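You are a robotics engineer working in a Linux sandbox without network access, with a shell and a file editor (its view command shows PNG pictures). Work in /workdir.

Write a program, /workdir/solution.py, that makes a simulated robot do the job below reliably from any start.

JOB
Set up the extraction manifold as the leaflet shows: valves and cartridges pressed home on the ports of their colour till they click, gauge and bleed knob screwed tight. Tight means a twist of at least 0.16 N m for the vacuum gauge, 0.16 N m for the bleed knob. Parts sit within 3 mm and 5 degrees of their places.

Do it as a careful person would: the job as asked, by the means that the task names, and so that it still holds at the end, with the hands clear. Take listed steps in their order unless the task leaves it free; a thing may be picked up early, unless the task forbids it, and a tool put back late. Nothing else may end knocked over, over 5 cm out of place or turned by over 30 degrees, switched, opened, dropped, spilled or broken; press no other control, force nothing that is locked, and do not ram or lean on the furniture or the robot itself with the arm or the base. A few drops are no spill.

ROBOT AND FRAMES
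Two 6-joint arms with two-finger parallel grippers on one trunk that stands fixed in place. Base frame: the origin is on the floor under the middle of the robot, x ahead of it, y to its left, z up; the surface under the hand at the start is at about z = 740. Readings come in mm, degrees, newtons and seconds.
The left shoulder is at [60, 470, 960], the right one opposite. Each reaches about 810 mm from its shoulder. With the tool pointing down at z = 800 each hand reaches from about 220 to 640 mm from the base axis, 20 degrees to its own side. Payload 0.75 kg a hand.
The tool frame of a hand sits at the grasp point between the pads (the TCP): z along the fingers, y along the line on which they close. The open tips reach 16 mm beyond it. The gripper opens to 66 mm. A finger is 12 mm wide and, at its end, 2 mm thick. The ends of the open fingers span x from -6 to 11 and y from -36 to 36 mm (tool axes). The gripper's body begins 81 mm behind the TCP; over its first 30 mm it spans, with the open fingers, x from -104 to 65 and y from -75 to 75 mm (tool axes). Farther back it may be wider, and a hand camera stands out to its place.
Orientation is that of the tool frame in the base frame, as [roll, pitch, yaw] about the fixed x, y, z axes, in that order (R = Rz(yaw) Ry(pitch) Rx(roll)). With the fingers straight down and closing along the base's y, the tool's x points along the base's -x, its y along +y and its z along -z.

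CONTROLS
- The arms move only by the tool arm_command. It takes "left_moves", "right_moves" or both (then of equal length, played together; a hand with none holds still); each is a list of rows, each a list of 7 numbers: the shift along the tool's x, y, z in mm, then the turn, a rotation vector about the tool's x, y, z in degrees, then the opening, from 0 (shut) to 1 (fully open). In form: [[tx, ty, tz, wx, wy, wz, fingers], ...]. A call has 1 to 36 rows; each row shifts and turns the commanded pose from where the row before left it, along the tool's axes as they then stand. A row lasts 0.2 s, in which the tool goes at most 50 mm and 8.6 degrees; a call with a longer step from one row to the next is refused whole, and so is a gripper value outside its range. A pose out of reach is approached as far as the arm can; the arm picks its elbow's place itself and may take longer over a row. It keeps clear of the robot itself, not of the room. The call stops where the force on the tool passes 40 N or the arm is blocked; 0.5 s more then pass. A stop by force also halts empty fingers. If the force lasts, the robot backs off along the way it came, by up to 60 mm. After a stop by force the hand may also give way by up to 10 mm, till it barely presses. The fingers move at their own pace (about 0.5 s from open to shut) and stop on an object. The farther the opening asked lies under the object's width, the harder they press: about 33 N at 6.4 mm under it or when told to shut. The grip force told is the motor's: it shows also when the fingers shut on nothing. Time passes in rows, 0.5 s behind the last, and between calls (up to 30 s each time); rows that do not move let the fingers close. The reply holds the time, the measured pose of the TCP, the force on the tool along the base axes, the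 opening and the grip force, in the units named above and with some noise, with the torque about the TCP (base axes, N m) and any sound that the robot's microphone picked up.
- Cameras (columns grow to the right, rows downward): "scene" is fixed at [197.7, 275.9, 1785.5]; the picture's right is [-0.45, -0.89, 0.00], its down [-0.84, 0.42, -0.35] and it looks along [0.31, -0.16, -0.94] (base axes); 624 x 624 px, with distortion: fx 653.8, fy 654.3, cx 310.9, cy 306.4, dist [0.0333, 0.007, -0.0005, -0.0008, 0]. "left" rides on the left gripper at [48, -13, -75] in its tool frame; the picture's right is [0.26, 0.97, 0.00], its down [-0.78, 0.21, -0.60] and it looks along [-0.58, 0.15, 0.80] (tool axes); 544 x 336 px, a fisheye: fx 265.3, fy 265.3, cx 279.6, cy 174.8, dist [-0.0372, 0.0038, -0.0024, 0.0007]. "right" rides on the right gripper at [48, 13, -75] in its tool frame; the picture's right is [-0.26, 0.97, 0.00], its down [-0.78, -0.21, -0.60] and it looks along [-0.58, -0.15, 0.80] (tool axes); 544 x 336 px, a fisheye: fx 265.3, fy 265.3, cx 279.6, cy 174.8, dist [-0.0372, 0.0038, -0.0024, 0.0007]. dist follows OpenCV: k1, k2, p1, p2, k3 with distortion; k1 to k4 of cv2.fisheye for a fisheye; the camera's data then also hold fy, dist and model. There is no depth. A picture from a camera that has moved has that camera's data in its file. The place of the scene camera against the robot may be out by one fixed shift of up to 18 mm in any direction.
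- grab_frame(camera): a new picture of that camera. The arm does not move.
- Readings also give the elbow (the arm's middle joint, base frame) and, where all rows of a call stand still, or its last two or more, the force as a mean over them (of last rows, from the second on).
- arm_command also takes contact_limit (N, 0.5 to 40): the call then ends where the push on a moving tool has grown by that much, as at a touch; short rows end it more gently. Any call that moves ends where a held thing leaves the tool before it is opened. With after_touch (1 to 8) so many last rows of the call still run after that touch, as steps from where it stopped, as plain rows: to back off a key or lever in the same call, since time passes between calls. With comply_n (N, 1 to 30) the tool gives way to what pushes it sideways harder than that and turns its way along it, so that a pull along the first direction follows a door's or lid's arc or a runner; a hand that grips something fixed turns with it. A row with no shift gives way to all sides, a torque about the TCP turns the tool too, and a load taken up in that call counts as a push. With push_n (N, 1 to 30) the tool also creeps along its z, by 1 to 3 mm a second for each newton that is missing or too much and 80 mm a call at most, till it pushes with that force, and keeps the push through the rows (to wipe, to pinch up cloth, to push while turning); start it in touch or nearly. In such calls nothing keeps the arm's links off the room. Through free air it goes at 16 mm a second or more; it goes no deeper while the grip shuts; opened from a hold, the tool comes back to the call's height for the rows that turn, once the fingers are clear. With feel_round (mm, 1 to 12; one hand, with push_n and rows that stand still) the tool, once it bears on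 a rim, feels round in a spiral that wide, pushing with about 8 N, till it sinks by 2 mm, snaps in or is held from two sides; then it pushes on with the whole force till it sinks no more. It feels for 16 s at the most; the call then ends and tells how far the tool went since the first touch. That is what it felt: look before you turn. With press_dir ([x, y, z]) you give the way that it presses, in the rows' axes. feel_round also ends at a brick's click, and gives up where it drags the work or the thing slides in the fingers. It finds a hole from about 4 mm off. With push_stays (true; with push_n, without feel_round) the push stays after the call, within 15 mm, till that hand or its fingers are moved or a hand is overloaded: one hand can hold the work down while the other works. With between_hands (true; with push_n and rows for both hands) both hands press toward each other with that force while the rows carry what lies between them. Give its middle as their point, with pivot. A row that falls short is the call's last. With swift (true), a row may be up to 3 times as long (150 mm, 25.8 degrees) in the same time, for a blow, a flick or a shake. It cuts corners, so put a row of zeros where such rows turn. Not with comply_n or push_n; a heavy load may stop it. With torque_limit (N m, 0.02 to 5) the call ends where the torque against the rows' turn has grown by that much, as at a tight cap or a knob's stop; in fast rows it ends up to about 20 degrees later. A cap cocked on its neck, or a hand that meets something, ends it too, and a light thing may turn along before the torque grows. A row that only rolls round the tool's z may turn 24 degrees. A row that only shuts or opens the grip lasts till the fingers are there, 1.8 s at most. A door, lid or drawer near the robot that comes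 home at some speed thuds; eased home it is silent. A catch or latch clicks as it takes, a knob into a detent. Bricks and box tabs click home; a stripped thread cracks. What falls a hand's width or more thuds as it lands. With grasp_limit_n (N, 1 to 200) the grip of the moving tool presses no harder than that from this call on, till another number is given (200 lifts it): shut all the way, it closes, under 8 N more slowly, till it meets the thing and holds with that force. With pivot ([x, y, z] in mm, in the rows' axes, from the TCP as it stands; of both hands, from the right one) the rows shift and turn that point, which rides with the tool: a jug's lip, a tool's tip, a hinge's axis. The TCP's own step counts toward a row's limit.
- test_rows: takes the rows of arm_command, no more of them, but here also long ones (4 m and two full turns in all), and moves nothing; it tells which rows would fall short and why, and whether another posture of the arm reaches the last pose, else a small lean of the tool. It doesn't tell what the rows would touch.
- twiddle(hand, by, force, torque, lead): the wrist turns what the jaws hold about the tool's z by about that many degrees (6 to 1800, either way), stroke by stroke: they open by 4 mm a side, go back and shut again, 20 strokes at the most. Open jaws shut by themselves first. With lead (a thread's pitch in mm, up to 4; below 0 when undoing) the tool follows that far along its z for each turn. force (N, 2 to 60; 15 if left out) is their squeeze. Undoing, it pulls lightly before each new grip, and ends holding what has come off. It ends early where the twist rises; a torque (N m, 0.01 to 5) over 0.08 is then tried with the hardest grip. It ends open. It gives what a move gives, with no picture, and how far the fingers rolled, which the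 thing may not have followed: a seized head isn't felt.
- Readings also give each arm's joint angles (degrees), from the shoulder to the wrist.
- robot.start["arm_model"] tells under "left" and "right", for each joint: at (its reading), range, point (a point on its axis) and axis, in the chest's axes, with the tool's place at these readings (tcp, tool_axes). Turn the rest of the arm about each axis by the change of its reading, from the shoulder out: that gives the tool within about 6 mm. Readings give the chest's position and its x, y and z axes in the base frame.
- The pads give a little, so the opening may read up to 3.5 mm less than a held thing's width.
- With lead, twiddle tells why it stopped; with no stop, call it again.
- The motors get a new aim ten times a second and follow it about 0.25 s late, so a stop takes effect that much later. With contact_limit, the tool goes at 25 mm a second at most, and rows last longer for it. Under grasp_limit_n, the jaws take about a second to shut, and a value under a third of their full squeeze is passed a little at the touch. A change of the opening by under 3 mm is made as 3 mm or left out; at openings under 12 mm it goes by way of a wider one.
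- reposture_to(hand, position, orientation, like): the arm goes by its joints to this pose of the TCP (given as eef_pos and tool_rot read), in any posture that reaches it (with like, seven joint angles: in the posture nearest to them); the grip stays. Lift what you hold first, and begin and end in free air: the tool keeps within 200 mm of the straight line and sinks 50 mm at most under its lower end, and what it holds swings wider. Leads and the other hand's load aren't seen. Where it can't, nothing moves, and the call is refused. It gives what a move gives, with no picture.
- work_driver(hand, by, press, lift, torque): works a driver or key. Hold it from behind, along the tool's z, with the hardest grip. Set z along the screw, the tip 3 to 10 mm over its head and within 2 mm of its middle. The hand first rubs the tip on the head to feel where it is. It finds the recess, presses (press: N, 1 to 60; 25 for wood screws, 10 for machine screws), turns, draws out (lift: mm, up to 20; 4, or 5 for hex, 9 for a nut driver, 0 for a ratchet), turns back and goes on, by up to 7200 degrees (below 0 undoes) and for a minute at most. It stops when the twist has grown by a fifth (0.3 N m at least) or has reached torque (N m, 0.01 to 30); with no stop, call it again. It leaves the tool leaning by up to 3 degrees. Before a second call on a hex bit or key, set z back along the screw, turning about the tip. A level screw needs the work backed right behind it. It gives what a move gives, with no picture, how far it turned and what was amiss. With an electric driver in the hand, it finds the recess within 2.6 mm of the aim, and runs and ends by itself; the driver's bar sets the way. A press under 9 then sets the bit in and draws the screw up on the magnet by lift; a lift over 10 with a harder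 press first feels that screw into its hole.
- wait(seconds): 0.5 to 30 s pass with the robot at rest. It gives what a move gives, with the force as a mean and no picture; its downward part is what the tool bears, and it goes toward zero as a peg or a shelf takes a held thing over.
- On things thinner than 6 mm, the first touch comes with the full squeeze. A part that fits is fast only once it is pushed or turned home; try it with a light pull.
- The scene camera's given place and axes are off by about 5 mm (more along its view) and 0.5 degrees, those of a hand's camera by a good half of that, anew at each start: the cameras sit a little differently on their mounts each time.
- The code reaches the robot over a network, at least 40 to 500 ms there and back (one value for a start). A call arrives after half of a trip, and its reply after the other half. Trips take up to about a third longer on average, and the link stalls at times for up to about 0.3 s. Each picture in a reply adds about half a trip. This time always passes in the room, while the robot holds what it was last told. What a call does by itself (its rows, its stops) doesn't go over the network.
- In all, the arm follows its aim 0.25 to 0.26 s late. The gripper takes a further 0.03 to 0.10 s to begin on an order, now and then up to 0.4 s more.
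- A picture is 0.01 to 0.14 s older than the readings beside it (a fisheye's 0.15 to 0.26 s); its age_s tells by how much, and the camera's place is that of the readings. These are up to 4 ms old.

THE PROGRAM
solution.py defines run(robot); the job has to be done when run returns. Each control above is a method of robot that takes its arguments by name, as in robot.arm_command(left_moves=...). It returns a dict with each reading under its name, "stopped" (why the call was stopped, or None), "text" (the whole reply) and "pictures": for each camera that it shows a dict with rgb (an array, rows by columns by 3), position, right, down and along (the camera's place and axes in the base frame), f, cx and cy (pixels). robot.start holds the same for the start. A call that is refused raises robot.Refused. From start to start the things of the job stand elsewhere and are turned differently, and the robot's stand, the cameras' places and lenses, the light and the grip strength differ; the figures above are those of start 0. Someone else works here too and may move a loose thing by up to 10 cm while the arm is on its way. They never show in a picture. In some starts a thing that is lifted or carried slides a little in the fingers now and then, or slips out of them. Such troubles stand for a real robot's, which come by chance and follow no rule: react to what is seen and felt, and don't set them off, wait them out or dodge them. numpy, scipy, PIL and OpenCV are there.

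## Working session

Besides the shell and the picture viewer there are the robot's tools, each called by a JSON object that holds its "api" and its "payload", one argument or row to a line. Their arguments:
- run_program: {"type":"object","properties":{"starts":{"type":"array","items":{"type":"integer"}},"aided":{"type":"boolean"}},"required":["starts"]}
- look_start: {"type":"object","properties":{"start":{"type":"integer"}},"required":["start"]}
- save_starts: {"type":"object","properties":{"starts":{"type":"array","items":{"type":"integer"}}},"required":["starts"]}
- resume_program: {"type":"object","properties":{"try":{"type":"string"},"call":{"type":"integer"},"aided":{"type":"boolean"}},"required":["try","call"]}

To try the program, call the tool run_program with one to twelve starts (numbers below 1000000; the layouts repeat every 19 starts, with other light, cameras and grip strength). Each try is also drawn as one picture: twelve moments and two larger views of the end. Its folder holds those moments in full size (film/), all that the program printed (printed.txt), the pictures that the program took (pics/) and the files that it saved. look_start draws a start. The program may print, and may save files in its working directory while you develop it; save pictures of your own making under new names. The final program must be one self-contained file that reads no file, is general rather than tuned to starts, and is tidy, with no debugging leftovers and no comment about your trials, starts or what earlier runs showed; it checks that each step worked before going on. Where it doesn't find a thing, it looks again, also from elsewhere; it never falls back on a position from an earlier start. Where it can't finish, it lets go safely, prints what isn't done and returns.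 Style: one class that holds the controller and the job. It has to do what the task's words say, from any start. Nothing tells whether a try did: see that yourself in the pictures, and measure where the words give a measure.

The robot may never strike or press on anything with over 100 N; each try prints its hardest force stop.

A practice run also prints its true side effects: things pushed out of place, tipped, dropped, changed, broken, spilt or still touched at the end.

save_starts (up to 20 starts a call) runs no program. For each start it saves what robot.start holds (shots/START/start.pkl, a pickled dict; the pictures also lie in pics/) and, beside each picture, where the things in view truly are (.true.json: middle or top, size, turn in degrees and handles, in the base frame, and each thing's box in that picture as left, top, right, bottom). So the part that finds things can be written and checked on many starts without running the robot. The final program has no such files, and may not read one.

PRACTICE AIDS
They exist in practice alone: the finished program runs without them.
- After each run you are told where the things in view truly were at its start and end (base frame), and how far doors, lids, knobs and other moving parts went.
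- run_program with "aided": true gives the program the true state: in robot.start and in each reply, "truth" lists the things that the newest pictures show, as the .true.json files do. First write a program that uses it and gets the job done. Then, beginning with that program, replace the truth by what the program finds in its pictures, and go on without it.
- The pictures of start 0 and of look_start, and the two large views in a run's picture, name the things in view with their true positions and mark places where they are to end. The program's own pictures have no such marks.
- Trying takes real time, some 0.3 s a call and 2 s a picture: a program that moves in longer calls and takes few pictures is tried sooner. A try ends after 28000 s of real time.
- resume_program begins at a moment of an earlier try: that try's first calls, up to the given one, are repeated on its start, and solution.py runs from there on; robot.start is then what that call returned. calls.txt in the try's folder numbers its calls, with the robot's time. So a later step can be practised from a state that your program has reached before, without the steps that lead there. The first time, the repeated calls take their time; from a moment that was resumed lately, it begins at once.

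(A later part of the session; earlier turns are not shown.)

```bash
cd /workdir && cat p_job.py p_run.py
```

```text
    # ------------------------------------------------------------ finding things

    def survey(self):
        for hand in HANDS:
            self.park(hand)
            for opening in (FULL_GAP, 30):
                self.set_fingers(hand, opening)
                self.sight_fingers(hand)
        view = self.snap("scene")
        for name in [name for name, hand in OWNERS.items() if not self.find(view, name, work_area(hand))]:
            self.seek(name)

    def seek(self, name):
        """Looks for a missing thing round its last place and then all over, with the scene camera and with a hand's."""
        hand = OWNERS[name]
        for spots in ([self.pose(name)[:3, 3]] if name in self.nodes else [], work_area(hand)):
            for other in HANDS:
                self.park(other)
            if spots and self.find(self.snap("scene"), name, spots):
                return
            for spot, side in itertools.product(spots, (0, 35, -35)[:3 // max(len(spots), 1) or 1]):
                way = spot - self.arms[hand]["chain"]["shoulder"]
                heading = np.degrees(np.arctan2(way[1], way[0])) + side
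                self.travel(hand, tool_pose(carry(upright(spot, heading), (-120, 0, 210)), heading, 0))
                if self.find(self.snap(hand), name, [spot]):
                    return
        raise Trouble(f"the {name} was not found")

    def look(self, hand, *names):
        """Measures things in a new picture of a hand's camera, the held one first. Gives those that were seen."""
        view, held, seen = self.snap(hand), self.held(hand), []
        if held:
            self.loosen(held, self.slip(held, 0.1, 0.15))
            if self.measure(view, held, leeway=self.slip(held, 2.0, 4.0)):
                seen.append(held)
        return seen + [name for name in names if self.measure(view, name, leeway=2 * PLAY)]

    def expect(self, hand, *names):
        """Looks, and objects unless one of the things is where it should be."""
        if not set(names) & set(self.look(hand, *names)):
            self.lost.add(names[0])
            raise Trouble(f"the {names[0]} is not where it was")

    # ------------------------------------------------------------ planning a hold

    def room(self, goal, gap, places):
        """The least distance from the hand to the table and to the things at these places."""
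        points = hand_points(gap)
        distances = [carry(goal, points)[:, 2].min() - TABLE]
        for name, pose in places.items():
            if np.linalg.norm((pose - goal)[:3, 3]) < 330:
                to_thing, model = inverse(pose) @ goal, self.shapes[name]
                distances += [distance_to(model, carry(to_thing, points)), distance_to(HOUSING, carry(inverse(to_thing), tips_of(model)))]
        return min(distances)

    def rate_hold(self, hand, goal, lift, gap, places):
        """How good a pose is for a hold: by the room round the hand, and by how easily the arm takes it up."""
        stretch = max(self.stretch(hand, goal), self.stretch(hand, shifted(goal, UP * lift)))
        bend = min(self.bend(hand, backed_off(goal, height)) for height in (0, 60, 120))
        if stretch > REACH or bend < 11:
            return -100.0
        room, way = self.room(goal, gap, places), goal[:3, 3] - self.arms[hand]["chain"]["shoulder"]
        askew = abs(wrap(heading_of(goal) - np.degrees(np.arctan2(way[1], way[0]))))
        return min(room, 7) - 2 * max(1 - room, 0) - 0.02 * askew - 0.08 * max(stretch - EASY_REACH, 0) - 0.25 * max(22 - bend, 0)

    def plan(self, hand, name, mouth, depth):
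        """Picks the hold with most room and least lean for taking a thing into a socket; a shallower one where it is cramped."""
        kind, source, target = kind_of(name), self.pose(name), shifted(mouth, -depth * UP)
        places = {other: self.pose(other) for other in self.things() if other != name}
        swing = (-WRING, 0, WRING) if self.is_plugged(name) else (0,)
        options = []
        for higher in range(0, kind["higher"] + 1, 5):
            hold = {**kind, "at": kind["at"] + higher, "spare": kind["spare"] - 0.3 * higher}
            gap = hold["width"] + hold["spare"]
            for lean in range(kind["lean"], 62, 4):
                @functools.cache
                def taking(heading):
                    if any(abs(heading - barred) < 12 for barred in self.barred.get(name, ())):
                        return -100.0
                    return min(self.rate_hold(hand, pinch_pose(carry(source, UP * hold["at"]), heading + more, lean),
                                              0 if more else 20, gap, places) for more in swing)

                @functools.cache
                def leaving(heading):
                    return self.rate_hold(hand, pinch_pose(carry(target, UP * hold["at"]), heading, lean),
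                                          depth + hold["hover"], gap, places)

                if name == "lid":
                    pairs = [(yaw_of(source) + side, yaw_of(target) + side) for side in (90, -90)]
                elif name == "rack":
                    pairs = [(heading + wrap(yaw_of(source) - yaw_of(target), 180), heading) for heading in range(-70, 71, 5)]
                else:
                    pairs = [[max(range(-85, 86, 5), key=rate) for rate in (taking, leaving)]]
                options += [{**hold, "lean": lean, "from": first - yaw_of(source), "to": second, "ease": taking(first),
                             "score": taking(first) + leaving(second) - 0.08 * lean - 0.3 * higher} for first, second in pairs]
            best = max(options, key=lambda option: option["score"])
            if best["ease"] > 2:
                break
        if best["score"] < -25:
            raise Trouble(f"the {name} is out of reach")
        return best

    def arc(self, hand, name):
        """The lean and the two headings between which the hand has room to turn a thing on its stud."""
        kind, places = kind_of(name), {other: self.pose(other) for other in self.things() if other != name}
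        point = carry(self.pose("tank"), (*STUDS[name][:2], BLOCK_TOP + kind["at"]))
        options = []
        for lean in range(20, 45, 4):
            for first in range(0, 90, 5):
                last = first
                while last < first + 95 and self.has_room(hand, point, last, lean, kind["width"] + 7, places):
                    last += 5
                options.append((last - first - 0.3 * lean, lean, first, last - 5))
        return max(options)[1:]

    def has_room(self, hand, point, heading, lean, gap, places):
        goal = pinch_pose(point, heading, lean)
        return self.stretch(hand, goal) < EASY_REACH + 15 and self.bend(hand, goal) > 15 and self.room(goal, gap, places) > 2.5

    # ------------------------------------------------------------ picking up and putting down

    def is_plugged(self, name):
        return self.marks(name)[0] == "lid" and name != "lid"

    def marks(self, name):
        """What to measure in order to know where a thing is."""
        parent = self.nodes[name]["parent"]
        if parent in ("stand", "tray"):
            return [parent]
        if parent == "lid" or parent and "valve" in parent:
            return ["lid", name]
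        return [name] if parent is None or name == "lid" else ["tank", name]

    def pick(self, hand, name, hold):
        marks, plugged = self.marks(name), self.is_plugged(name)

        def goal():
            return pinch_pose(carry(self.pose(name), UP * hold["at"]), hold["from"] + yaw_of(self.pose(name)), hold["lean"])

        above = height_of(self.shapes[name]) - hold["at"] + 14
        self.travel(hand, backed_off(goal(), above + 70), opening=FULL_GAP)
        self.expect(hand, *marks)
        self.glide(hand, self.drawn_in(hand, backed_off(goal(), above + 25)), pace=15)
        self.expect(hand, *marks)
        self.glide(hand, self.drawn_in(hand, backed_off(goal(), above), REACH + 8), pace=15, opening=hold["width"] + hold["spare"])
        self.expect(hand, *marks)
        self.glide(hand, goal(), pace=8)
        self.look(hand, *marks)
        if np.linalg.norm(self.settle(hand, goal(), within=1.0, tries=3)) > 7:
            self.barred.setdefault(name, []).append(heading_of(goal()))
            raise Trouble(f"the hand does not get to the {name}")
        self.trim(hand, goal(), within=0.6, tries=4)
        self.set_fingers(hand, 0, grasp_limit_n=200)
        if abs(self.gap(hand) - hold["width"] + 1.2) > 3:
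            self.lost.add(marks[0])
            raise Trouble(f"the {name} is not in the fingers")
        mouth = shifted(self.pose(name), UP * hold["entry"])
        self.holds[hand] = {**hold, "home": (self.nodes[name]["parent"], self.nodes[name]["local"], marks)}
        self.hand_to(name, hand, doubt([0.5, 0.5, 0.3], [0.5, 0.5, 1.5]))
        self.look(hand)
        if plugged:
            self.wring_out(hand, mouth)
        self.rise(hand, 20)
        self.look(hand)

    def wring_out(self, hand, mouth):
        """Draws a part out of a port by turning it to and fro; a plain pull would lift the lid."""
        start, angle = self.pose(hand), 0
        for attempt in range(4):
            poses = []
            for turn_to in (WRING, -WRING, WRING, -WRING, 0):
                poses += [twisted(start, np.r_[0, 0, 7 + attempt, 0, 0, np.radians(between)], mouth[:3, 3])
                          for between in np.linspace(angle, turn_to, 2 + abs(turn_to - angle) // 7)[1:]]
                angle = turn_to
            self.follow(hand, poses)
            self.loosen("lid", PLAY)
            if self.pose(self.held(hand))[2, 3] > mouth[2, 3] + 2 and self.measure(self.snap(hand), "lid", 0.72):
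                return
        raise Trouble(f"the {self.held(hand)} does not come out of its port")

    def fetch(self, hand, name, base, mouth, depth):
        """Takes a thing in hand, so held that it can go that deep into a socket of a base thing."""
        if self.held(hand) != name:
            self.park(OTHER[hand])
            hold = self.plan(hand, name, self.pose(base) @ frame(mouth), depth)
            if base == "tank":
                self.rehearse(hand, hold, mouth)
            self.pick(hand, name, hold)

    def rehearse(self, hand, hold, mouth):
        """Measures the tank with the empty hand from where the held thing will hide it."""
        for back, rise in ((70, 40), (35, 0), (0, 0)):
            point = carry(self.pose("tank"), mouth) + UP * (hold["at"] + hold["hover"] + rise)
            goal = pinch_pose(point, hold["to"], hold["lean"])
            self.travel(hand, shifted(goal, -back * unit(goal[:3, 2] * [1, 1, 0])), opening=FULL_GAP)
            (self.expect if rise else self.look)(hand, "tank")

    def goal_for(self, hand, base, at):
        """The tool's pose at which the held thing is at a place on a base; a round thing is turned to suit the hold."""
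        name, target = self.held(hand), self.pose(base) @ frame(at)
        back = inverse(self.nodes[name]["local"])
        off = self.holds[hand]["to"] - heading_of(target @ back)
        return target @ upright((0, 0, 0), {"lid": 0, "rack": 180 * np.rint(off / 180)}.get(name, off)) @ back

    def place_on(self, name, base):
        return carry(inverse(self.pose(base)), self.pose(name)[:3, 3])

    def set_in(self, hand, base, mouth, marks):
        """Brings the held thing over a socket and sinks it in lightly, as deep as it needs to be guided."""
        name, hold = self.held(hand), self.holds[hand]

        def goal(height, aside=(0, 0, 0)):
            return shifted(self.goal_for(hand, base, mouth), UP * height + aside)

        def height():
            return self.place_on(name, base)[2] - mouth[2]

        clear = max(TABLE + RIM + 12 - carry(self.pose(base), mouth)[2], 0) if "rack" in marks else 0
        self.travel(hand, backed_off(goal(hold["hover"] + clear), 60))
        self.look(hand, *marks)
        for hover in sorted({hold["hover"] + clear, hold["hover"]}, reverse=True):
            self.glide(hand, self.drawn_in(hand, goal(hover), REACH + 8), pace=12)
            self.look(hand, *marks)
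        for ahead, across in ((0, 0), (-1, 0), (1, 0), (0, 1), (0, -1), (-2, 0), (2, 0), (-3, 0), (3, 0)):
            aside = carry(upright((0, 0, 0), hold["to"]), (1.2 * ahead, 1.2 * across, 0))
            self.glide(hand, goal(5, aside), pace=4)
            self.look(hand, *marks)
            foot = self.nodes[name]["local"][:3, 3]
            self.creep(hand, foot, carry(goal(2, aside), foot) - carry(self.pose(hand), foot))
            self.trim(hand, goal(2, aside), foot, within=0.45)
            for _ in range(5):
                before = height()
                by = (carry(goal(0, aside), foot) - carry(self.pose(hand), foot)) * (0.7 if before > 0 else 0.3)
                self.creep(hand, foot, np.append(by[:2], -2.5 if before > 0.5 else -4.0))
                if height() < -hold["entry"] or before - height() < 0.4 and before < 1.5:
                    break
            for push in range(3, hold["push"] + 1, 2):
                if height() > -hold["entry"]:
                    self.press(hand, self.goal_for(hand, base, self.place_on(name, base) - 0.5 * UP), push)
            self.look(hand, *marks)
            if height() < -0.75 * hold["entry"] and np.linalg.norm((self.place_on(name, base) - mouth)[:2]) < 6:
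                return
        raise Trouble(f"the {name} does not go into its place")

    def lower(self, hand, base, seat):
        """Lets the held thing down its guide until it rests on its seat."""
        name = self.held(hand)
        for height in (40, 12, 3, -3):
            if self.place_on(name, base)[2] > seat[2] + height + 2:
                aim = np.append(self.place_on(name, base)[:2] + np.array(seat[:2]), 2 * seat[2] + 2 * height) / 2
                self.glide(hand, self.goal_for(hand, base, aim), pace=6)

    def let_go(self, hand, base):
        name, hold = self.held(hand), self.holds[hand]
        self.press(hand, self.pose(hand), 0)
        self.hand_to(name, base, doubt(0.8, 1.5))
        self.loosen("lid" if self.is_plugged(name) else base or name, PLAY)
        self.set_fingers(hand, hold["width"] + hold["spare"])
        self.withdraw(hand, slant=self.is_plugged(name))

    def withdraw(self, hand, slant=False):
        start = self.pose(hand)
        self.glide(hand, self.drawn_in(hand, shifted(start, -55 * start[:3, 2] if slant else 45 * UP)), pace=8)
        self.glide(hand, self.drawn_in(hand, backed_off(start, 100)), opening=FULL_GAP)

    def put_back(self, hand):
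        """Returns the held thing to where it was taken from; if that fails, the next call finds it a bare spot."""
        name, hold = self.held(hand), self.holds[hand]
        base, local, marks = hold["home"]
        self.add("home", base, upright(local[:3, 3], yaw_of(local)), doubt(0.1, 0.1))
        hold["to"] = hold["from"] + yaw_of(self.pose("home"))
        if base:
            bare = max(([x, SIDE[hand] * y, TABLE] for x in (380, 450) for y in range(100, 500, 50)),
                       key=lambda spot: min(np.linalg.norm(self.pose(other)[:3, 3] - spot) for other in self.things()))
            hold["home"] = None, upright(bare, yaw_of(self.pose("home"))), []
            self.set_in(hand, "home", UP * GUIDES.get(base, TIP), [mark for mark in marks if mark != name])
        else:
            self.travel(hand, backed_off(self.goal_for(hand, "home", (0, 0, 0)), 70))
        self.lower(hand, "home", np.zeros(3))
        self.let_go(hand, base)

    def spot(self, hand, name, marks):
        """Measures a thing that was put down, from other sides too if it is not seen at once."""
        heading = heading_of(self.pose(hand))
        for side in (0, 25, -25):
            if side:
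                top = carry(self.pose(name), UP * height_of(self.shapes[name]))
                self.travel(hand, backed_off(pinch_pose(top, heading + side, 28), 100))
            view = self.snap(hand)
            for mark in marks:
                self.measure(view, mark, leeway=2 * PLAY)
            if self.measure(view, name, 0.55, leeway=doubt(2.0, 2.0)):
                return True
        return False

    def check(self, hand, name, base, seat, marks):
        """Objects unless a thing that was let go over its seat is seen to stand upright on it."""
        local = self.nodes[name]["local"]
        if abs(local[2, 3] - seat[2]) < 5:
            self.add(name, base, upright(seat, 180 * np.rint(yaw_of(local) / 180)), doubt([1.2, 1.2, 0.3], [0.5, 0.5, 0.8]))
        if not self.spot(hand, name, marks):
            self.unsure.append(f"the {name} could not be seen in its place")
        local = self.nodes[name]["local"]
        miss = local[:3, 3] - seat
        if np.linalg.norm(miss[:2]) > 5 or miss[2] > 3 or np.linalg.norm(local[:2, 2]) > np.radians(6):
            raise Trouble(f"the {name} does not sit right")

    # ------------------------------------------------------------ the leaflet's steps

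    def put(self, name, base, seat, depth):
        """Stands a thing on a seat that lies so deep in its guide."""
        hand, mouth, marks = "left", seat + depth * UP, ["tank", base][:1 + (base != "tank")]
        self.fetch(hand, name, base, mouth, depth)
        self.set_in(hand, base, mouth, marks)
        self.lower(hand, base, seat)
        self.let_go(hand, base)
        self.check(hand, name, base, seat, marks)

    def screw(self, name):
        """Sets the knob or gauge on its stud and turns it, stroke by stroke, till it stands against the slipping pads."""
        hand, kind, mouth = "right", kind_of(name), np.append(STUDS[name][:2], THREAD_TOP)
        if self.nodes[name]["parent"] != "tank":
            self.fetch(hand, name, "tank", mouth, kind["entry"])
            self.set_in(hand, "tank", mouth, ["tank"])
            self.press(hand, self.pose(hand), 0)
            self.hand_to(name, "tank", doubt([0.5, 0.5, 1.5], 1.0))
        lean, last, first = self.arc(hand, name)
        gap = kind["width"] + 7

        def at(heading):
            return pinch_pose(self.pose(name)[:3, 3] + UP * kind["at"], heading, lean)

        def sweep(a, b):
            return [at(heading) for heading in np.linspace(a, b, 2 + int(abs(b - a) / 7.4))[1:]]

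        def stroke(squeeze, span):
            """Goes back open and turns forward. Gives the twist that the arm feels at the end."""
            back = sweep(heading_of(self.pose(hand)), last + span)
            stopped = self.follow(hand, [gap, *back, None, 0, *sweep(last + span, last)], relax=False, grasp_limit_n=squeeze)
            return [] if stopped else [self.now[hand + "_wrist_torque"][2]]

        def height():
            self.loosen("tank", doubt([0.4, 0.4, 0], [0, 0, 0.25]))
            self.loosen(name, doubt([0.1, 0.1, 0.8], 0.2))
            if name not in self.look(hand, "tank", name):
                self.look(hand, "tank", name)
            return self.place_on(name, "tank")[2] - THREAD_FOOT

        self.set_fingers(hand, gap)
        if np.linalg.norm(carry(self.pose(hand), PINCH) - carry(at(last), PINCH)) > 30:
            self.travel(hand, backed_off(at(last), 70))
            self.expect(hand, "tank")
            self.glide(hand, at(last), pace=8)
        self.follow(hand, sweep(heading_of(self.pose(hand)), first))
        left, running = height(), []
        for _ in range(int(950 / (first - last))):
            before = left
            running += sum((stroke(12, first - last) for _ in range(4)), [])
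            left = height()
            print(name, round(left, 1), np.round(running[-4:], 2).tolist(), self.true(name))
            if before < 1.2:
                break
        if left > 2.5:
            raise Trouble(f"the {name} does not run down its thread")
        twists = []
        for count in range(1, 25):
            twists += stroke(SQUEEZE[name], min(first - last, 40))
            if len(twists) > 2 and np.median(twists[-3:]) - np.median(running[:10]) > 1.25 * TIGHT:
                break
            if count % 4 == 0:
                height()
        else:
            self.unsure.append(f"the {name} could not be felt to be tight")
        print(name, "firm", np.round(twists - np.median(running[:10]), 2).tolist(), self.true(name))
        self.set_fingers(hand, gap)
        self.loosen("tank", PLAY)
        self.withdraw(hand)
        self.look(hand, "tank")

    def plug(self, name):
        """Presses a valve or cartridge home; one that the right hand can't take there, it leaves in the blue port for the left."""
        colour, part = name.split()

        def socket(colour):
            return ("lid", np.array([PORTS[colour], 0, LID_TOP])) if part == "valve" else (colour + " valve", VALVE_TOP * UP)

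        hand = "left" if PORTS[colour] < 0 else "right"
        if hand == "left" and self.held(hand) != name and not self.is_plugged(name):
            base, mouth = socket("blue")
            self.fetch("right", name, base, mouth, TIP)
            self.set_in("right", base, mouth, ["lid"])
            self.let_go("right", base)
            self.spot("right", name, ["lid"])
        base, mouth = socket(colour)
        self.fetch(hand, name, base, mouth, TIP)
        clicks = self.clicks
        self.set_in(hand, base, mouth, ["lid"])
        for _ in range(2):
            foot, aside = self.place_on(name, base), np.zeros(3)
            for push in range(11, 38, 3):
                if self.clicks > clicks:
                    break
                goal = self.goal_for(hand, base, (*foot[:2], self.place_on(name, base)[2] - 1))
                self.press(hand, goal, push, aside)
                aside = (aside + 0.6 * (carry(goal, PINCH) - carry(self.pose(hand), PINCH)) * [1, 1, 0]).clip(-2, 2)
                print("push", push, self.now[hand + "_contact_force"], self.place_on(name, base) - mouth, aside)
            if self.clicks > clicks:
                self.let_go(hand, base)
                self.add(name, base, frame(mouth - TIP * UP), doubt(0.2, 0.3))
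                return
            self.press(hand, self.pose(hand), 0)
            self.look(hand, "lid")
            self.glide(hand, self.goal_for(hand, base, (*mouth[:2], self.place_on(name, base)[2] + 2)), pace=4)
        self.let_go(hand, base)
        self.spot(hand, name, ["lid"])
        raise Trouble(f"the {name} did not click")

    def steps(self):
        """What the leaflet asks for, in its order: a description and how to do it."""
        steps = [("rack into the tank", self.put, "rack", "tank", FLOOR * UP, RIM - FLOOR)]
        for number, x in enumerate(sorted(PORTS.values(), reverse=True)):
            steps.append((f"vial {number + 1} into the rack", self.put_vial, f"vial {number + 1}", x))
        steps += [(f"{name} screwed tight", self.screw, name) for name in ("knob", "gauge")]
        steps.append(("lid onto the tank", self.put, "lid", "tank", (RIM - LID_LIP) * UP, LID_LIP))
        return steps + [(f"{colour} {part} pressed home", self.plug, f"{colour} {part}")
                        for part in ("valve", "cartridge") for colour in ("yellow", "red", "green", "blue")]

    def put_vial(self, name, x):
        along = np.sign((inverse(self.pose("tank")) @ self.pose("rack"))[0, 0])
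        self.put(name, "rack", np.array([x * along, 0, HOLE_FLOOR]), RACK_TOP - 1.5 - HOLE_FLOOR)

    def clear(self, hand):
        """Takes a hand up from whatever it is at."""
        if self.pose(hand)[2, 3] < TABLE + 240:
            if not self.held(hand):
                self.set_fingers(hand, min(self.gap(hand) + 8, FULL_GAP))
            self.glide(hand, self.drawn_in(hand, shifted(self.pose(hand), 60 * UP)), pace=8)

    def recover(self, afresh):
        """After trouble: takes the hands clear, looks for what is missing, and for a fresh start puts back what they hold."""
        for hand in HANDS:
            self.clear(hand)
        for name in sorted(self.lost):
            self.seek(name)
            self.lost.remove(name)
        for hand in HANDS:
            if afresh and self.held(hand):
                self.put_back(hand)

    def attempt(self, action, *arguments):
        """Does a step, with several tries. Tells whether it worked."""
        for count in range(TRIES):
            try:
                if count:
                    self.recover(afresh=count % 2 == 0)
                action(*arguments)
                return True
            except (Trouble, self.robot.Refused) as trouble:
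                print(f"Trouble: {trouble}.")
        return False

    def leave(self):
        """Puts back what is still held and takes the hands away."""
        self.lost.clear()
        for hand in HANDS:
            self.clear(hand)
            if self.held(hand):
                self.put_back(hand)
            self.park(hand)

    def work(self):
        steps = [("finding the parts", self.survey), *self.steps()]
        while steps and self.attempt(*steps[0][1:]):
            print(f"Done: {steps.pop(0)[0]}.")
        self.attempt(self.leave)
        for remark in self.unsure:
            print(f"Not confirmed: {remark}.")
        print("Not done: " + "; ".join(step[0] for step in steps) + "." if steps else "The manifold is set up.")


def run(robot):
    ManifoldJob(robot).work()
```

```bash
cd /workdir && cat p_geom.py p_cam.py p_hand.py p_things.py
```

```text
import functools
import itertools

import cv2
import numpy as np
from scipy.spatial.transform import Rotation

UP = np.array([0.0, 0.0, 1.0])
TABLE = 740.0


# ---------------------------------------------------------------- poses (4 x 4, mm)

def unit(v):
    v = np.asarray(v, float)
    return v / np.maximum(np.linalg.norm(v, axis=-1, keepdims=True), 1e-12)


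def frame(place=(0, 0, 0), axes=np.eye(3)):
    pose = np.eye(4)
    pose[:3, :3], pose[:3, 3] = axes, place
    return pose


def turn(vector):
    return cv2.Rodrigues(np.asarray(vector, float))[0]


def turn_of(axes):
    return Rotation.from_matrix(axes[:3, :3]).as_rotvec()


def upright(place, yaw=0.0):
    return frame(place, turn(UP * np.radians(yaw)))


def yaw_of(pose):
    return float(np.degrees(np.arctan2(pose[1, 0], pose[0, 0])))


def wrap(angle, period=360.0):
    return (angle + period / 2) % period - period / 2


def inverse(pose):
    return frame(-pose[:3, :3].T @ pose[:3, 3], pose[:3, :3].T)


def carry(pose, points):
    return np.asarray(points, float) @ pose[:3, :3].T + pose[:3, 3]


def shifted(pose, by):
    return frame(by) @ pose


def twisted(pose, twist, about):
    """The pose shifted by twist[:3] and turned by twist[3:] round a point."""
    axes = turn(twist[3:])
    return frame(about + twist[:3] - axes @ about, axes) @ pose


def gap_between(a, b):
    """The twist that takes pose a to pose b, round a's origin."""
    return np.r_[b[:3, 3] - a[:3, 3], turn_of(b[:3, :3] @ a[:3, :3].T)]


def nudged(pose, twist):
    """The pose moved by a twist given in its own axes."""
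    return pose @ frame(twist[:3], turn(twist[3:]))


def lever(a, b):
    """Takes a twist round pose a's origin to the same twist round pose b's origin."""
    matrix = np.eye(6)
    matrix[:3, 3:] = np.cross(np.eye(3), b[:3, 3] - a[:3, 3]).T
    return matrix


def spin(pose):
    """Takes a twist in the pose's own axes to the outer axes."""
    return np.kron(np.eye(2), pose[:3, :3])


def blend(a, b, share):
    return twisted(a, gap_between(a, b) * share, a[:3, 3])


def tool_pose(place, heading, lean):
    """A tool with a level closing line that leans from straight down toward a heading."""
    heading, lean = np.radians([heading, lean])
    z = np.array([np.sin(lean) * np.cos(heading), np.sin(lean) * np.sin(heading), -np.cos(lean)])
    y = np.array([-np.sin(heading), np.cos(heading), 0.0])
    return frame(place, np.stack([np.cross(y, z), y, z], 1))


def heading_of(tool):
    return float(np.degrees(np.arctan2(-tool[0, 1], tool[1, 1])))


def square_up(axes):
    u, _, v = np.linalg.svd(np.asarray(axes, float))
    return u @ v


def doubt(shift, turn_degrees):
    """Covariance of a twist with independent shifts (mm) and turns."""
    return np.diag(np.r_[np.broadcast_to(shift, 3), np.radians(np.broadcast_to(turn_degrees, 3))] ** 2 + 1e-12)


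# ---------------------------------------------------------------- an arm's joints (radians)

def make_chain(model, chest):
    real = [0, 1, 3, 4, 5, 6]
    points = carry(chest, np.array(model["point"])[real])
    tool = chest @ frame(model["tcp"], square_up(np.array(model["tool_axes"]).T))
    return {"real": real, "at": np.radians(model["at"])[real], "range": np.radians(model["range"])[real],
            "points": points, "axes": unit(np.array(model["axis"])[real]) @ chest[:3, :3].T, "tool": tool,
            "shoulder": points[1], "wrist": carry(inverse(tool), points[4]),
            "links": (np.linalg.norm(points[2] - points[1]), np.linalg.norm(points[4] - points[2]))}


def forward(chain, joints):
    """The tool's pose and its twist for a turn of each joint."""
    pose, axes, points = np.eye(4), [], []
    for axis, point, angle in zip(chain["axes"], chain["points"], joints - chain["at"]):
        axes.append(pose[:3, :3] @ axis)
        points.append(carry(pose, point))
        swing = turn(axis * angle)
        pose = pose @ frame(point - swing @ point, swing)
    pose = pose @ chain["tool"]
    return pose, np.vstack([np.cross(axes, pose[:3, 3] - np.array(points)).T, np.transpose(axes)])


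def backward(chain, goal, joints):
    """The joints for a pose, nearest to the given ones."""
    scale = np.array([1, 1, 1, 150, 150, 150.0])
    for _ in range(40):
        pose, rates = forward(chain, joints)
        miss, rates = gap_between(pose, goal) * scale, rates * scale[:, None]
        if np.abs(miss).max() < 2e-3:
            break
        step = np.linalg.solve(rates.T @ rates + 4 * np.eye(6), rates.T @ miss)
        joints = joints + step / max(1.0, np.abs(step).max() / 0.3)
    return joints


# ---------------------------------------------------------------- pictures

def make_view(picture):
    """A picture made ready for measuring: lens, given pose and colours without cast, stronger in the shade."""
    rgb = picture["rgb"].astype(np.float32)
    light = rgb.mean(2)
    plain = (light > np.percentile(light, 60)) & (np.ptp(rgb, axis=2) < 0.35 * light) & (light < 250)
    grey = np.median(rgb[plain], 0) if plain.sum() > 500 else rgb.mean((0, 1)) + 1
    axes = square_up(np.stack([picture["right"], picture["down"], picture["along"]], 1))
    image = rgb / grey.astype(np.float32)
    level = image.mean(2, keepdims=True)
    return {"image": level + (image - level) * 0.6 / level.clip(0.3, 0.6), "rgb": picture["rgb"],
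            "pose": frame(picture["position"], axes), "fisheye": picture.get("model") == "fisheye",
            "f": np.array([picture["f"], picture.get("fy", picture["f"])]),
            "centre": np.array([picture["cx"], picture["cy"]]),
            "dist": np.array(picture.get("dist", np.zeros(5)), float),
            "free": np.ones(light.shape, bool)}


def lit_area(rgb):
    """The part of a picture that the lens fills."""
    mask = np.zeros(rgb.shape[:2], np.uint8)
    cv2.fillConvexPoly(mask, cv2.convexHull(cv2.findNonZero(np.uint8(cv2.blur(rgb.max(2), (5, 5)) > 12))), 1)
    return cv2.erode(mask, np.ones((7, 7), np.uint8)) > 0


def project(view, points):
    """Pixels of points given in the camera's frame."""
    xy, z, k = points[..., :2], points[..., 2:], view["dist"]
    if view["fisheye"]:
        r = np.maximum(np.linalg.norm(xy, axis=-1, keepdims=True), 1e-9)
        a = np.arctan2(r, z)
        a2 = np.minimum(a * a, 2.5)
        flat = xy / r * a * (1 + a2 * (k[0] + a2 * (k[1] + a2 * (k[2] + a2 * k[3]))))
    else:
        p = xy / np.maximum(z, 1e-3)
        x, y = p[..., 0], p[..., 1]
        r2 = np.minimum(x * x + y * y, 3.0)
        flat = p * (1 + r2 * (k[0] + r2 * (k[1] + r2 * k[4])))[..., None] + np.stack(
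            [2 * k[2] * x * y + k[3] * (r2 + 2 * x * x), k[2] * (r2 + 2 * y * y) + 2 * k[3] * x * y], -1)
    return flat * view["f"] + view["centre"]


def sight(view, pixels):
    """Unit rays, in the camera's frame, through pixels."""
    flat = (np.asarray(pixels, float) - view["centre"]) / view["f"]
    guess = flat.copy()
    for _ in range(8):
        if view["fisheye"]:
            a = np.maximum(np.linalg.norm(guess, axis=-1, keepdims=True), 1e-9)
            rays = np.concatenate([guess / a * np.sin(a), np.cos(a)], -1)
        else:
            rays = unit(np.concatenate([guess, np.ones_like(guess[..., :1])], -1))
        guess += flat - (project(view, rays) - view["centre"]) / view["f"]
    return rays


def sample(image, pixels):
    shape = pixels.shape[:-1]
    flat = pixels.reshape(-1, 2).astype(np.float32)
    grid = np.zeros((-(-max(len(flat), 1) // 1024) * 1024, 2), np.float32)
    grid[:len(flat)] = flat
    values = cv2.remap(image, grid.reshape(-1, 1024, 2), None, cv2.INTER_LINEAR, borderMode=cv2.BORDER_REPLICATE)
    return values.reshape(len(grid), -1)[:len(flat)].reshape(shape + image.shape[2:])


def is_free(view, pixels):
    rows, columns = view["free"].shape
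    u, v = np.rint(pixels[..., 0]).astype(int), np.rint(pixels[..., 1]).astype(int)
    inside = (u > 1) & (u < columns - 2) & (v > 1) & (v < rows - 2)
    return inside & view["free"][np.clip(v, 0, rows - 1), np.clip(u, 0, columns - 1)]


def plumb_view(view, spot, size=340, scale=1.3):
    """The part of a picture round a spot, as a plain camera in the same place would show it that looks straight down."""
    pose = frame(view["pose"][:3, 3], np.diag([1.0, -1.0, -1.0]))
    x, y, z = carry(inverse(pose), spot)
    centre = size / 2 - np.array([x, y]) / scale
    rays = np.dstack([*((np.indices((size, size))[::-1].T - centre) * scale).T, np.full((size, size), z)])
    pixels = project(view, rays @ pose[:3, :3].T @ view["pose"][:3, :3])
    return {"image": sample(view["image"], pixels), "free": is_free(view, pixels), "pose": pose, "fisheye": False,
            "f": np.full(2, z / scale), "centre": centre, "dist": np.zeros(5)}


# ---------------------------------------------------------------- the gripper (tool frame; y counts outward from a pad)

FULL_GAP = 66.0
PINCH = np.array([3.5, 0.0, 11.0])
FINGER = [[(0.5, 0, 17), (8.7, 0, 17), (0.5, 2.7, 17), (8.2, 2.7, 17), (-20.2, 5.1, -36), (20, 4.5, -30),
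           (15, 16, -15), (-14, 19, -25), (18, 20, -30)],
          [(-20.2, 5.1, -36), (20, 4.5, -30), (18, 20, -30), (-14, 19, -25), (-33, 8, -56), (30, 6, -46),
           (30, 24, -47), (-33, 26, -56), (32, 7, -55), (32, 25, -56), (26, 5, -39), (26, 22, -41)],
          [(x, y, z) for x in (-21, 21) for y in (6, 32) for z in (-56, -81)]]
BODY = [(-30, 30, -75, 75, -125, -81), (-104, -30, -26, 26, -135, -81), (35, 68, -30, 30, -100, -66),
        (-38, 38, -38, 38, -215, -125)]
HOUSING = {"boxes": BODY, "drums": [], "glass": []}


def finger_points(points, side, gap):
    return (np.array(points, float) + [0, gap / 2, 0]) * [1, side, 1]


def finger_outline(gap):
    edges = []
    for side in (1, -1):
        a, b, c, d, e, f = finger_points([(8.69, 0.1, 17), (0.49, 0.1, 17), (-2.53, 0.33, 14), (-20.16, 5.1, -36),
                                          (8.64, 2.64, 15), (14.49, 15.13, -14)], side, gap)
        inner, front = np.array([0, -side, 0.1]), np.array([1, 0, -1.0])
        edges += [stroke(a, b, [0, -side, 1], inner, inner, DARK, 1.5),
                  stroke(c, d, [-1, -side, 0], inner, inner, DARK, 2.5),
                  stroke(e, f, [1, side, 1], front, front, DARK, 2.0)]
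    return shape(edges)


def blank_out(view, points, margin=2):
    """Takes the convex hull of points (camera frame) out of the view's usable area."""
    mask = np.zeros(view["free"].shape, np.uint8)
    hull = cv2.convexHull(np.rint(project(view, points).clip(-2000, 2000)).astype(np.int32))
    cv2.fillConvexPoly(mask, hull, 1)
    cv2.polylines(mask, [hull], True, 1, 2 * margin + 1)
    view["free"] = view["free"] & (mask == 0)
    view.pop("maps", None)


def hull_points(corners, pitch):
    """Points along all lines between the corners."""
    corners = np.array(corners, float)
    lines = [np.linspace(a, b, 2 + int(np.linalg.norm(b - a) / pitch)) for a, b in itertools.combinations(corners, 2)]
    points = np.vstack(lines)
    return points[np.unique(np.rint(points / pitch), axis=0, return_index=True)[1]]


def box_corners(box):
    return list(itertools.product(box[0:2], box[2:4], box[4:6]))


FINGER_CLOUD = np.vstack([np.vstack([piece, hull_points(piece, pitch)]) for piece, pitch in zip(FINGER, (5, 10, 14))])
BODY_CLOUD = np.vstack([np.vstack([box_corners(box), hull_points(box_corners(box), 22)]) for box in BODY])


def hand_points(gap):
    return np.vstack([finger_points(FINGER_CLOUD, 1, gap), finger_points(FINGER_CLOUD, -1, gap), BODY_CLOUD])


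def distance_to(model, points):
    """The least distance from points (in the model's frame) to its solids; below zero inside."""
    beyond = [np.abs(points - np.reshape(box, (3, 2)).mean(1)) - np.diff(np.reshape(box, (3, 2)))[:, 0] / 2
              for box in model["boxes"] + model["glass"]]
    beyond += [np.stack([np.hypot(points[:, 0] - x, points[:, 1] - y) - radius,
                         np.abs(points[:, 2] - (z0 + z1) / 2) - (z1 - z0) / 2], 1) for x, y, radius, z0, z1 in model["drums"]]
    return min((np.linalg.norm(out.clip(0), axis=1) + np.minimum(out.max(1), 0)).min() for out in beyond)


def tips_of(model):
    """Points on a thing that could poke between the hand's points."""
    return np.vstack([model["edges"][::2, :3], *[(x, y, top) for x, y, _, _, top in model["drums"]]])


def height_of(model):
    return max(solid[-1] for solid in model["boxes"] + model["drums"] + model["glass"])


def pinch_pose(point, heading, lean):
    return tool_pose(point, heading, lean) @ frame(-PINCH)


def backed_off(goal, height):
    """A pose that much higher, from which the hand's camera sees what the goal pinches."""
    return shifted(goal, UP * height - np.append(goal[:2, 2], 0) / -goal[2, 2] * max(height - 35, 0))


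# ---------------------------------------------------------------- the kit (origin in the middle of each foot, z up)

HUES = {"red": (1, -0.55, -0.45), "yellow": (0.55, 0.35, -0.9), "green": (-0.9, 0.85, 0.05), "blue": (-0.7, -0.25, 0.95)}
ON_WHITE = {"red": (-0.3, -1, -1), "yellow": (-0.1, -0.35, -1), "green": (-1, -0.5, -0.85), "blue": (-1, -0.7, -0.15)}
BRASS, AMBER = HUES["yellow"], (0.6, -0.6, -1)
PORTS = {"red": -75.0, "yellow": -35.0, "green": 35.0, "blue": 75.0}
ROW = (-69.0, -23.0, 23.0, 69.0)
FLOOR, RIM, BLOCK_TOP, THREAD_FOOT, STUD_TOP, THREAD_TOP = 11.0, 104.0, 47.3, 49.5, 58.0, 60.0
LID_TOP, LID_LIP, RACK_TOP, HOLE_FLOOR, VALVE_TOP, TIP = 19.0, 6.0, 30.0, 5.0, 31.0, 10.0
GUIDES = {"stand": 11.7, "tray": 8.6, "rack": 23.5}  # how deep their holes are
STUDS = {"knob": (143.5, -33.3, 3.55), "gauge": (143.5, 33.0, 4.4)}


def inside_out(edges):
    """The same edges with the tone on their other side."""
    return edges * np.repeat([1, 1, -1, 1, 1, 1], 3)


def dark_slab(x0, x1, y0, y1, top):
    sides = (x0, x1, y0, y1)
    return shape([oblong(*sides, top, DARK, -1), oblong(*sides, 0, DARK, 1), oblong(*sides, top, LIGHT, 1),
                  posts(*sides, 0, top, DARK)], boxes=[(*sides, 0, top)])


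def tank_shape():
    outer, inner, block = (-108, 108, -48.2, 48.2), (-100, 100, -40.2, 40.2), (108, 166.8, -49.6, 49.6)
    edges = [oblong(*outer, RIM, DARK, -1), oblong(*outer, RIM - 1.9, DARK, 1), oblong(*inner, RIM, LIGHT, 1),
             oblong(*inner, RIM - 1.9, LIGHT, -1), oblong(*block, BLOCK_TOP, DARK, -1), oblong(*block, 0, DARK, 1),
             posts(*block, 0, BLOCK_TOP, DARK)]
    for x, y, radius in STUDS.values():
        edges += [circle(x, y, STUD_TOP, radius, BRASS, -1, 14), circle(x, y, BLOCK_TOP, radius, BRASS, 1, 14)]
    studs = [(*stud, BLOCK_TOP, STUD_TOP) for stud in STUDS.values()]
    glass = [(-108, -100, -48, 48, 0, RIM), (100, 108, -48, 48, 0, RIM), (-108, 108, -48, -40, 0, RIM),
             (-108, 108, 40, 48, 0, RIM)]
    seal = [(*wall[:4], RIM - 1.9, RIM) for wall in glass]
    return shape(edges, [(*stud, BRASS) for stud in studs], [(*block, 0, BLOCK_TOP)] + seal, studs, glass)


def rack_shape():
    edges = [oblong(-98, 98, -38, 38, RACK_TOP, LIGHT)] + [circle(x, 0, RACK_TOP - 1.5, 11.6, DARK) for x in PORTS.values()]
    return shape(edges, (), [(-98, 98, -38, 38, 0, RACK_TOP - 1.5)], [(0, 0, 5.5, RACK_TOP, 82), (0, 0, 8.5, 64, 82)])


def lid_shape():
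    handle = (-6.8, 6.8, -24.5, 24.5)
    edges = [oblong(-111, 111, -51, 51, LID_TOP, LIGHT), oblong(*handle, 40.3, DARK, -1),
             oblong(*handle, LID_TOP, DARK, 1), posts(*handle, LID_TOP, 40.3, DARK)]
    for colour, x in PORTS.items():
        edges += [circle(x, 0, LID_TOP, 13.25, ON_WHITE[colour]), inside_out(circle(x, 0, LID_TOP, 4.1, ON_WHITE[colour], 0, 10))]
    return shape(edges, boxes=[(*handle, LID_TOP, 40), (-111, 111, -51, 51, 8, LID_TOP)])


def vial_shape():
    edges = [circle(0, 0, 72, 10.7, AMBER, -1, 60), circle(0, 0, 72, 9.1, DARK, 1, 60), circle(0, 0, 58.3, 10.9, DARK, 1, 60),
             circle(0, 0, 45.8, 10.9, LIGHT, 1, 60), circle(0, 0, 0, 10.7, AMBER, 1)]
    return shape(edges, [(0, 0, 10.8, 1, 45.8, AMBER)], drums=[(0, 0, 11, 0, 72)])


def valve_shape(colour):
    hue = HUES[colour]
    edges = [circle(0, 0, 31, 8.3, hue, -1, 32), circle(0, 0, 31, 8.3, LIGHT, 1, 32), circle(0, 0, 30.3, 2.5, DARK, 0, 8),
             circle(0, 0, 10.1, 8.38, hue, 1, 32)]
    return shape(edges, [(0, 0, 8.38, 10.1, 31, hue)], drums=[(0, 0, 8.4, 10, 31)])


def cartridge_shape(colour):
    hue = HUES[colour]
    edges = [circle(0, 0, 75, 10.55, LIGHT), circle(0, 0, 75, 5.9, DARK, 0, 16), circle(0, 0, 33.2, 8.03, hue, 1, 32),
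             inside_out(circle(0, 0, 63.9, 8.03, hue, 1, 32))]
    return shape(edges, [(0, 0, 8.03, 33.2, 63.9, hue)], drums=[(0, 0, 8.0, 10, 75), (0, 0, 10.5, 73, 75)])


def gauge_shape():
    dial = circle(0, 0, 33, 19.45, LIGHT, 0, 48)
    dial[:, 12:15] = unit(dial[:, :3] * [1, 1, 0]) + 0.3 * UP  # its far side is the gauge's silhouette, unless seen from above
    edges = [dial, circle(0, 0, 33, 19.6, EITHER, -1, 32), circle(0, 0, 33, 1.9, DARK, 0, 10), circle(0, 0, 14.45, 22, EITHER, 1, 48)]
    return shape(edges, [(0, 0, 22, 15, 30, EITHER)], drums=[(0, 0, 22, 14.5, 33)])


def knob_shape():
    return shape([circle(0, 0, 19, 12.6, BRASS, -1, 32), circle(0, 0, 0, 12.6, BRASS, 1, 32)],
                 [(0, 0, 12.8, 0, 19, BRASS)], drums=[(0, 0, 13, 0, 19)])


def kit():
    """Every thing's shape, and for those packed in a holder, the holder and the place in it."""
    things = {"tank": tank_shape(), "rack": rack_shape(), "lid": lid_shape(), "gauge": gauge_shape(), "knob": knob_shape(),
              "stand": dark_slab(-95.3, 95.3, -20.8, 20.8, 17.7), "tray": dark_slab(-90, 90, -47.2, 47.2, 17.6)}
    packed = {}
    for number, (x, valve, cartridge) in enumerate(zip(ROW, ("yellow", "blue", "red", "green"), ("green", "red", "blue", "yellow"))):
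        for name, model, holder, at in ((f"vial {number + 1}", vial_shape(), "stand", (x, 0, 6)),
                                        (f"{valve} valve", valve_shape(valve), "tray", (x, -25, 9)),
                                        (f"{cartridge} cartridge", cartridge_shape(cartridge), "tray", (x, 25, 9))):
            things[name], packed[name] = model, (holder, at)
    return things, packed


OWNERS = {"tank": "left", "rack": "left", "stand": "left", "lid": "left", "tray": "right", "gauge": "right", "knob": "right"}
# How each kind of thing is handled. at, width: where it is pinched. higher: how much higher that may be. lean: the
# hand's least. spare: extra opening on the way in and out. hover: where it waits over its socket's mouth.
# entry: how deep it goes to stand, under that push.
FIELDS = ("at", "higher", "width", "weight", "lean", "spare", "hover", "entry", "push")
KINDS = {kind: dict(zip(FIELDS, values)) for kind, values in {
    "rack": (73, 5, 16.0, 2.5, 16, 12, 13, 5.0, 0),
    "vial": (64, 5, 22.0, 0.2, 16, 10, 14, 4.0, 3),
    "knob": (12, 10, 26.0, 0.1, 16, 10, 14, 1.4, 5),
    "gauge": (23, 10, 44.0, 0.6, 16, 9, 14, 4.5, 5),
    "lid": (31, 5, 13.5, 4.3, 16, 12, 14, 4.5, 0),
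    "valve": (24, 5, 16.8, 0.0, 20, 16, 12, 2.8, 9),
    "cartridge": (30, 10, 16.0, 0.1, 20, 16, 12, 2.3, 9)}.items()}


def kind_of(name):
    return next(KINDS[word] for word in name.split() if word in KINDS)
```

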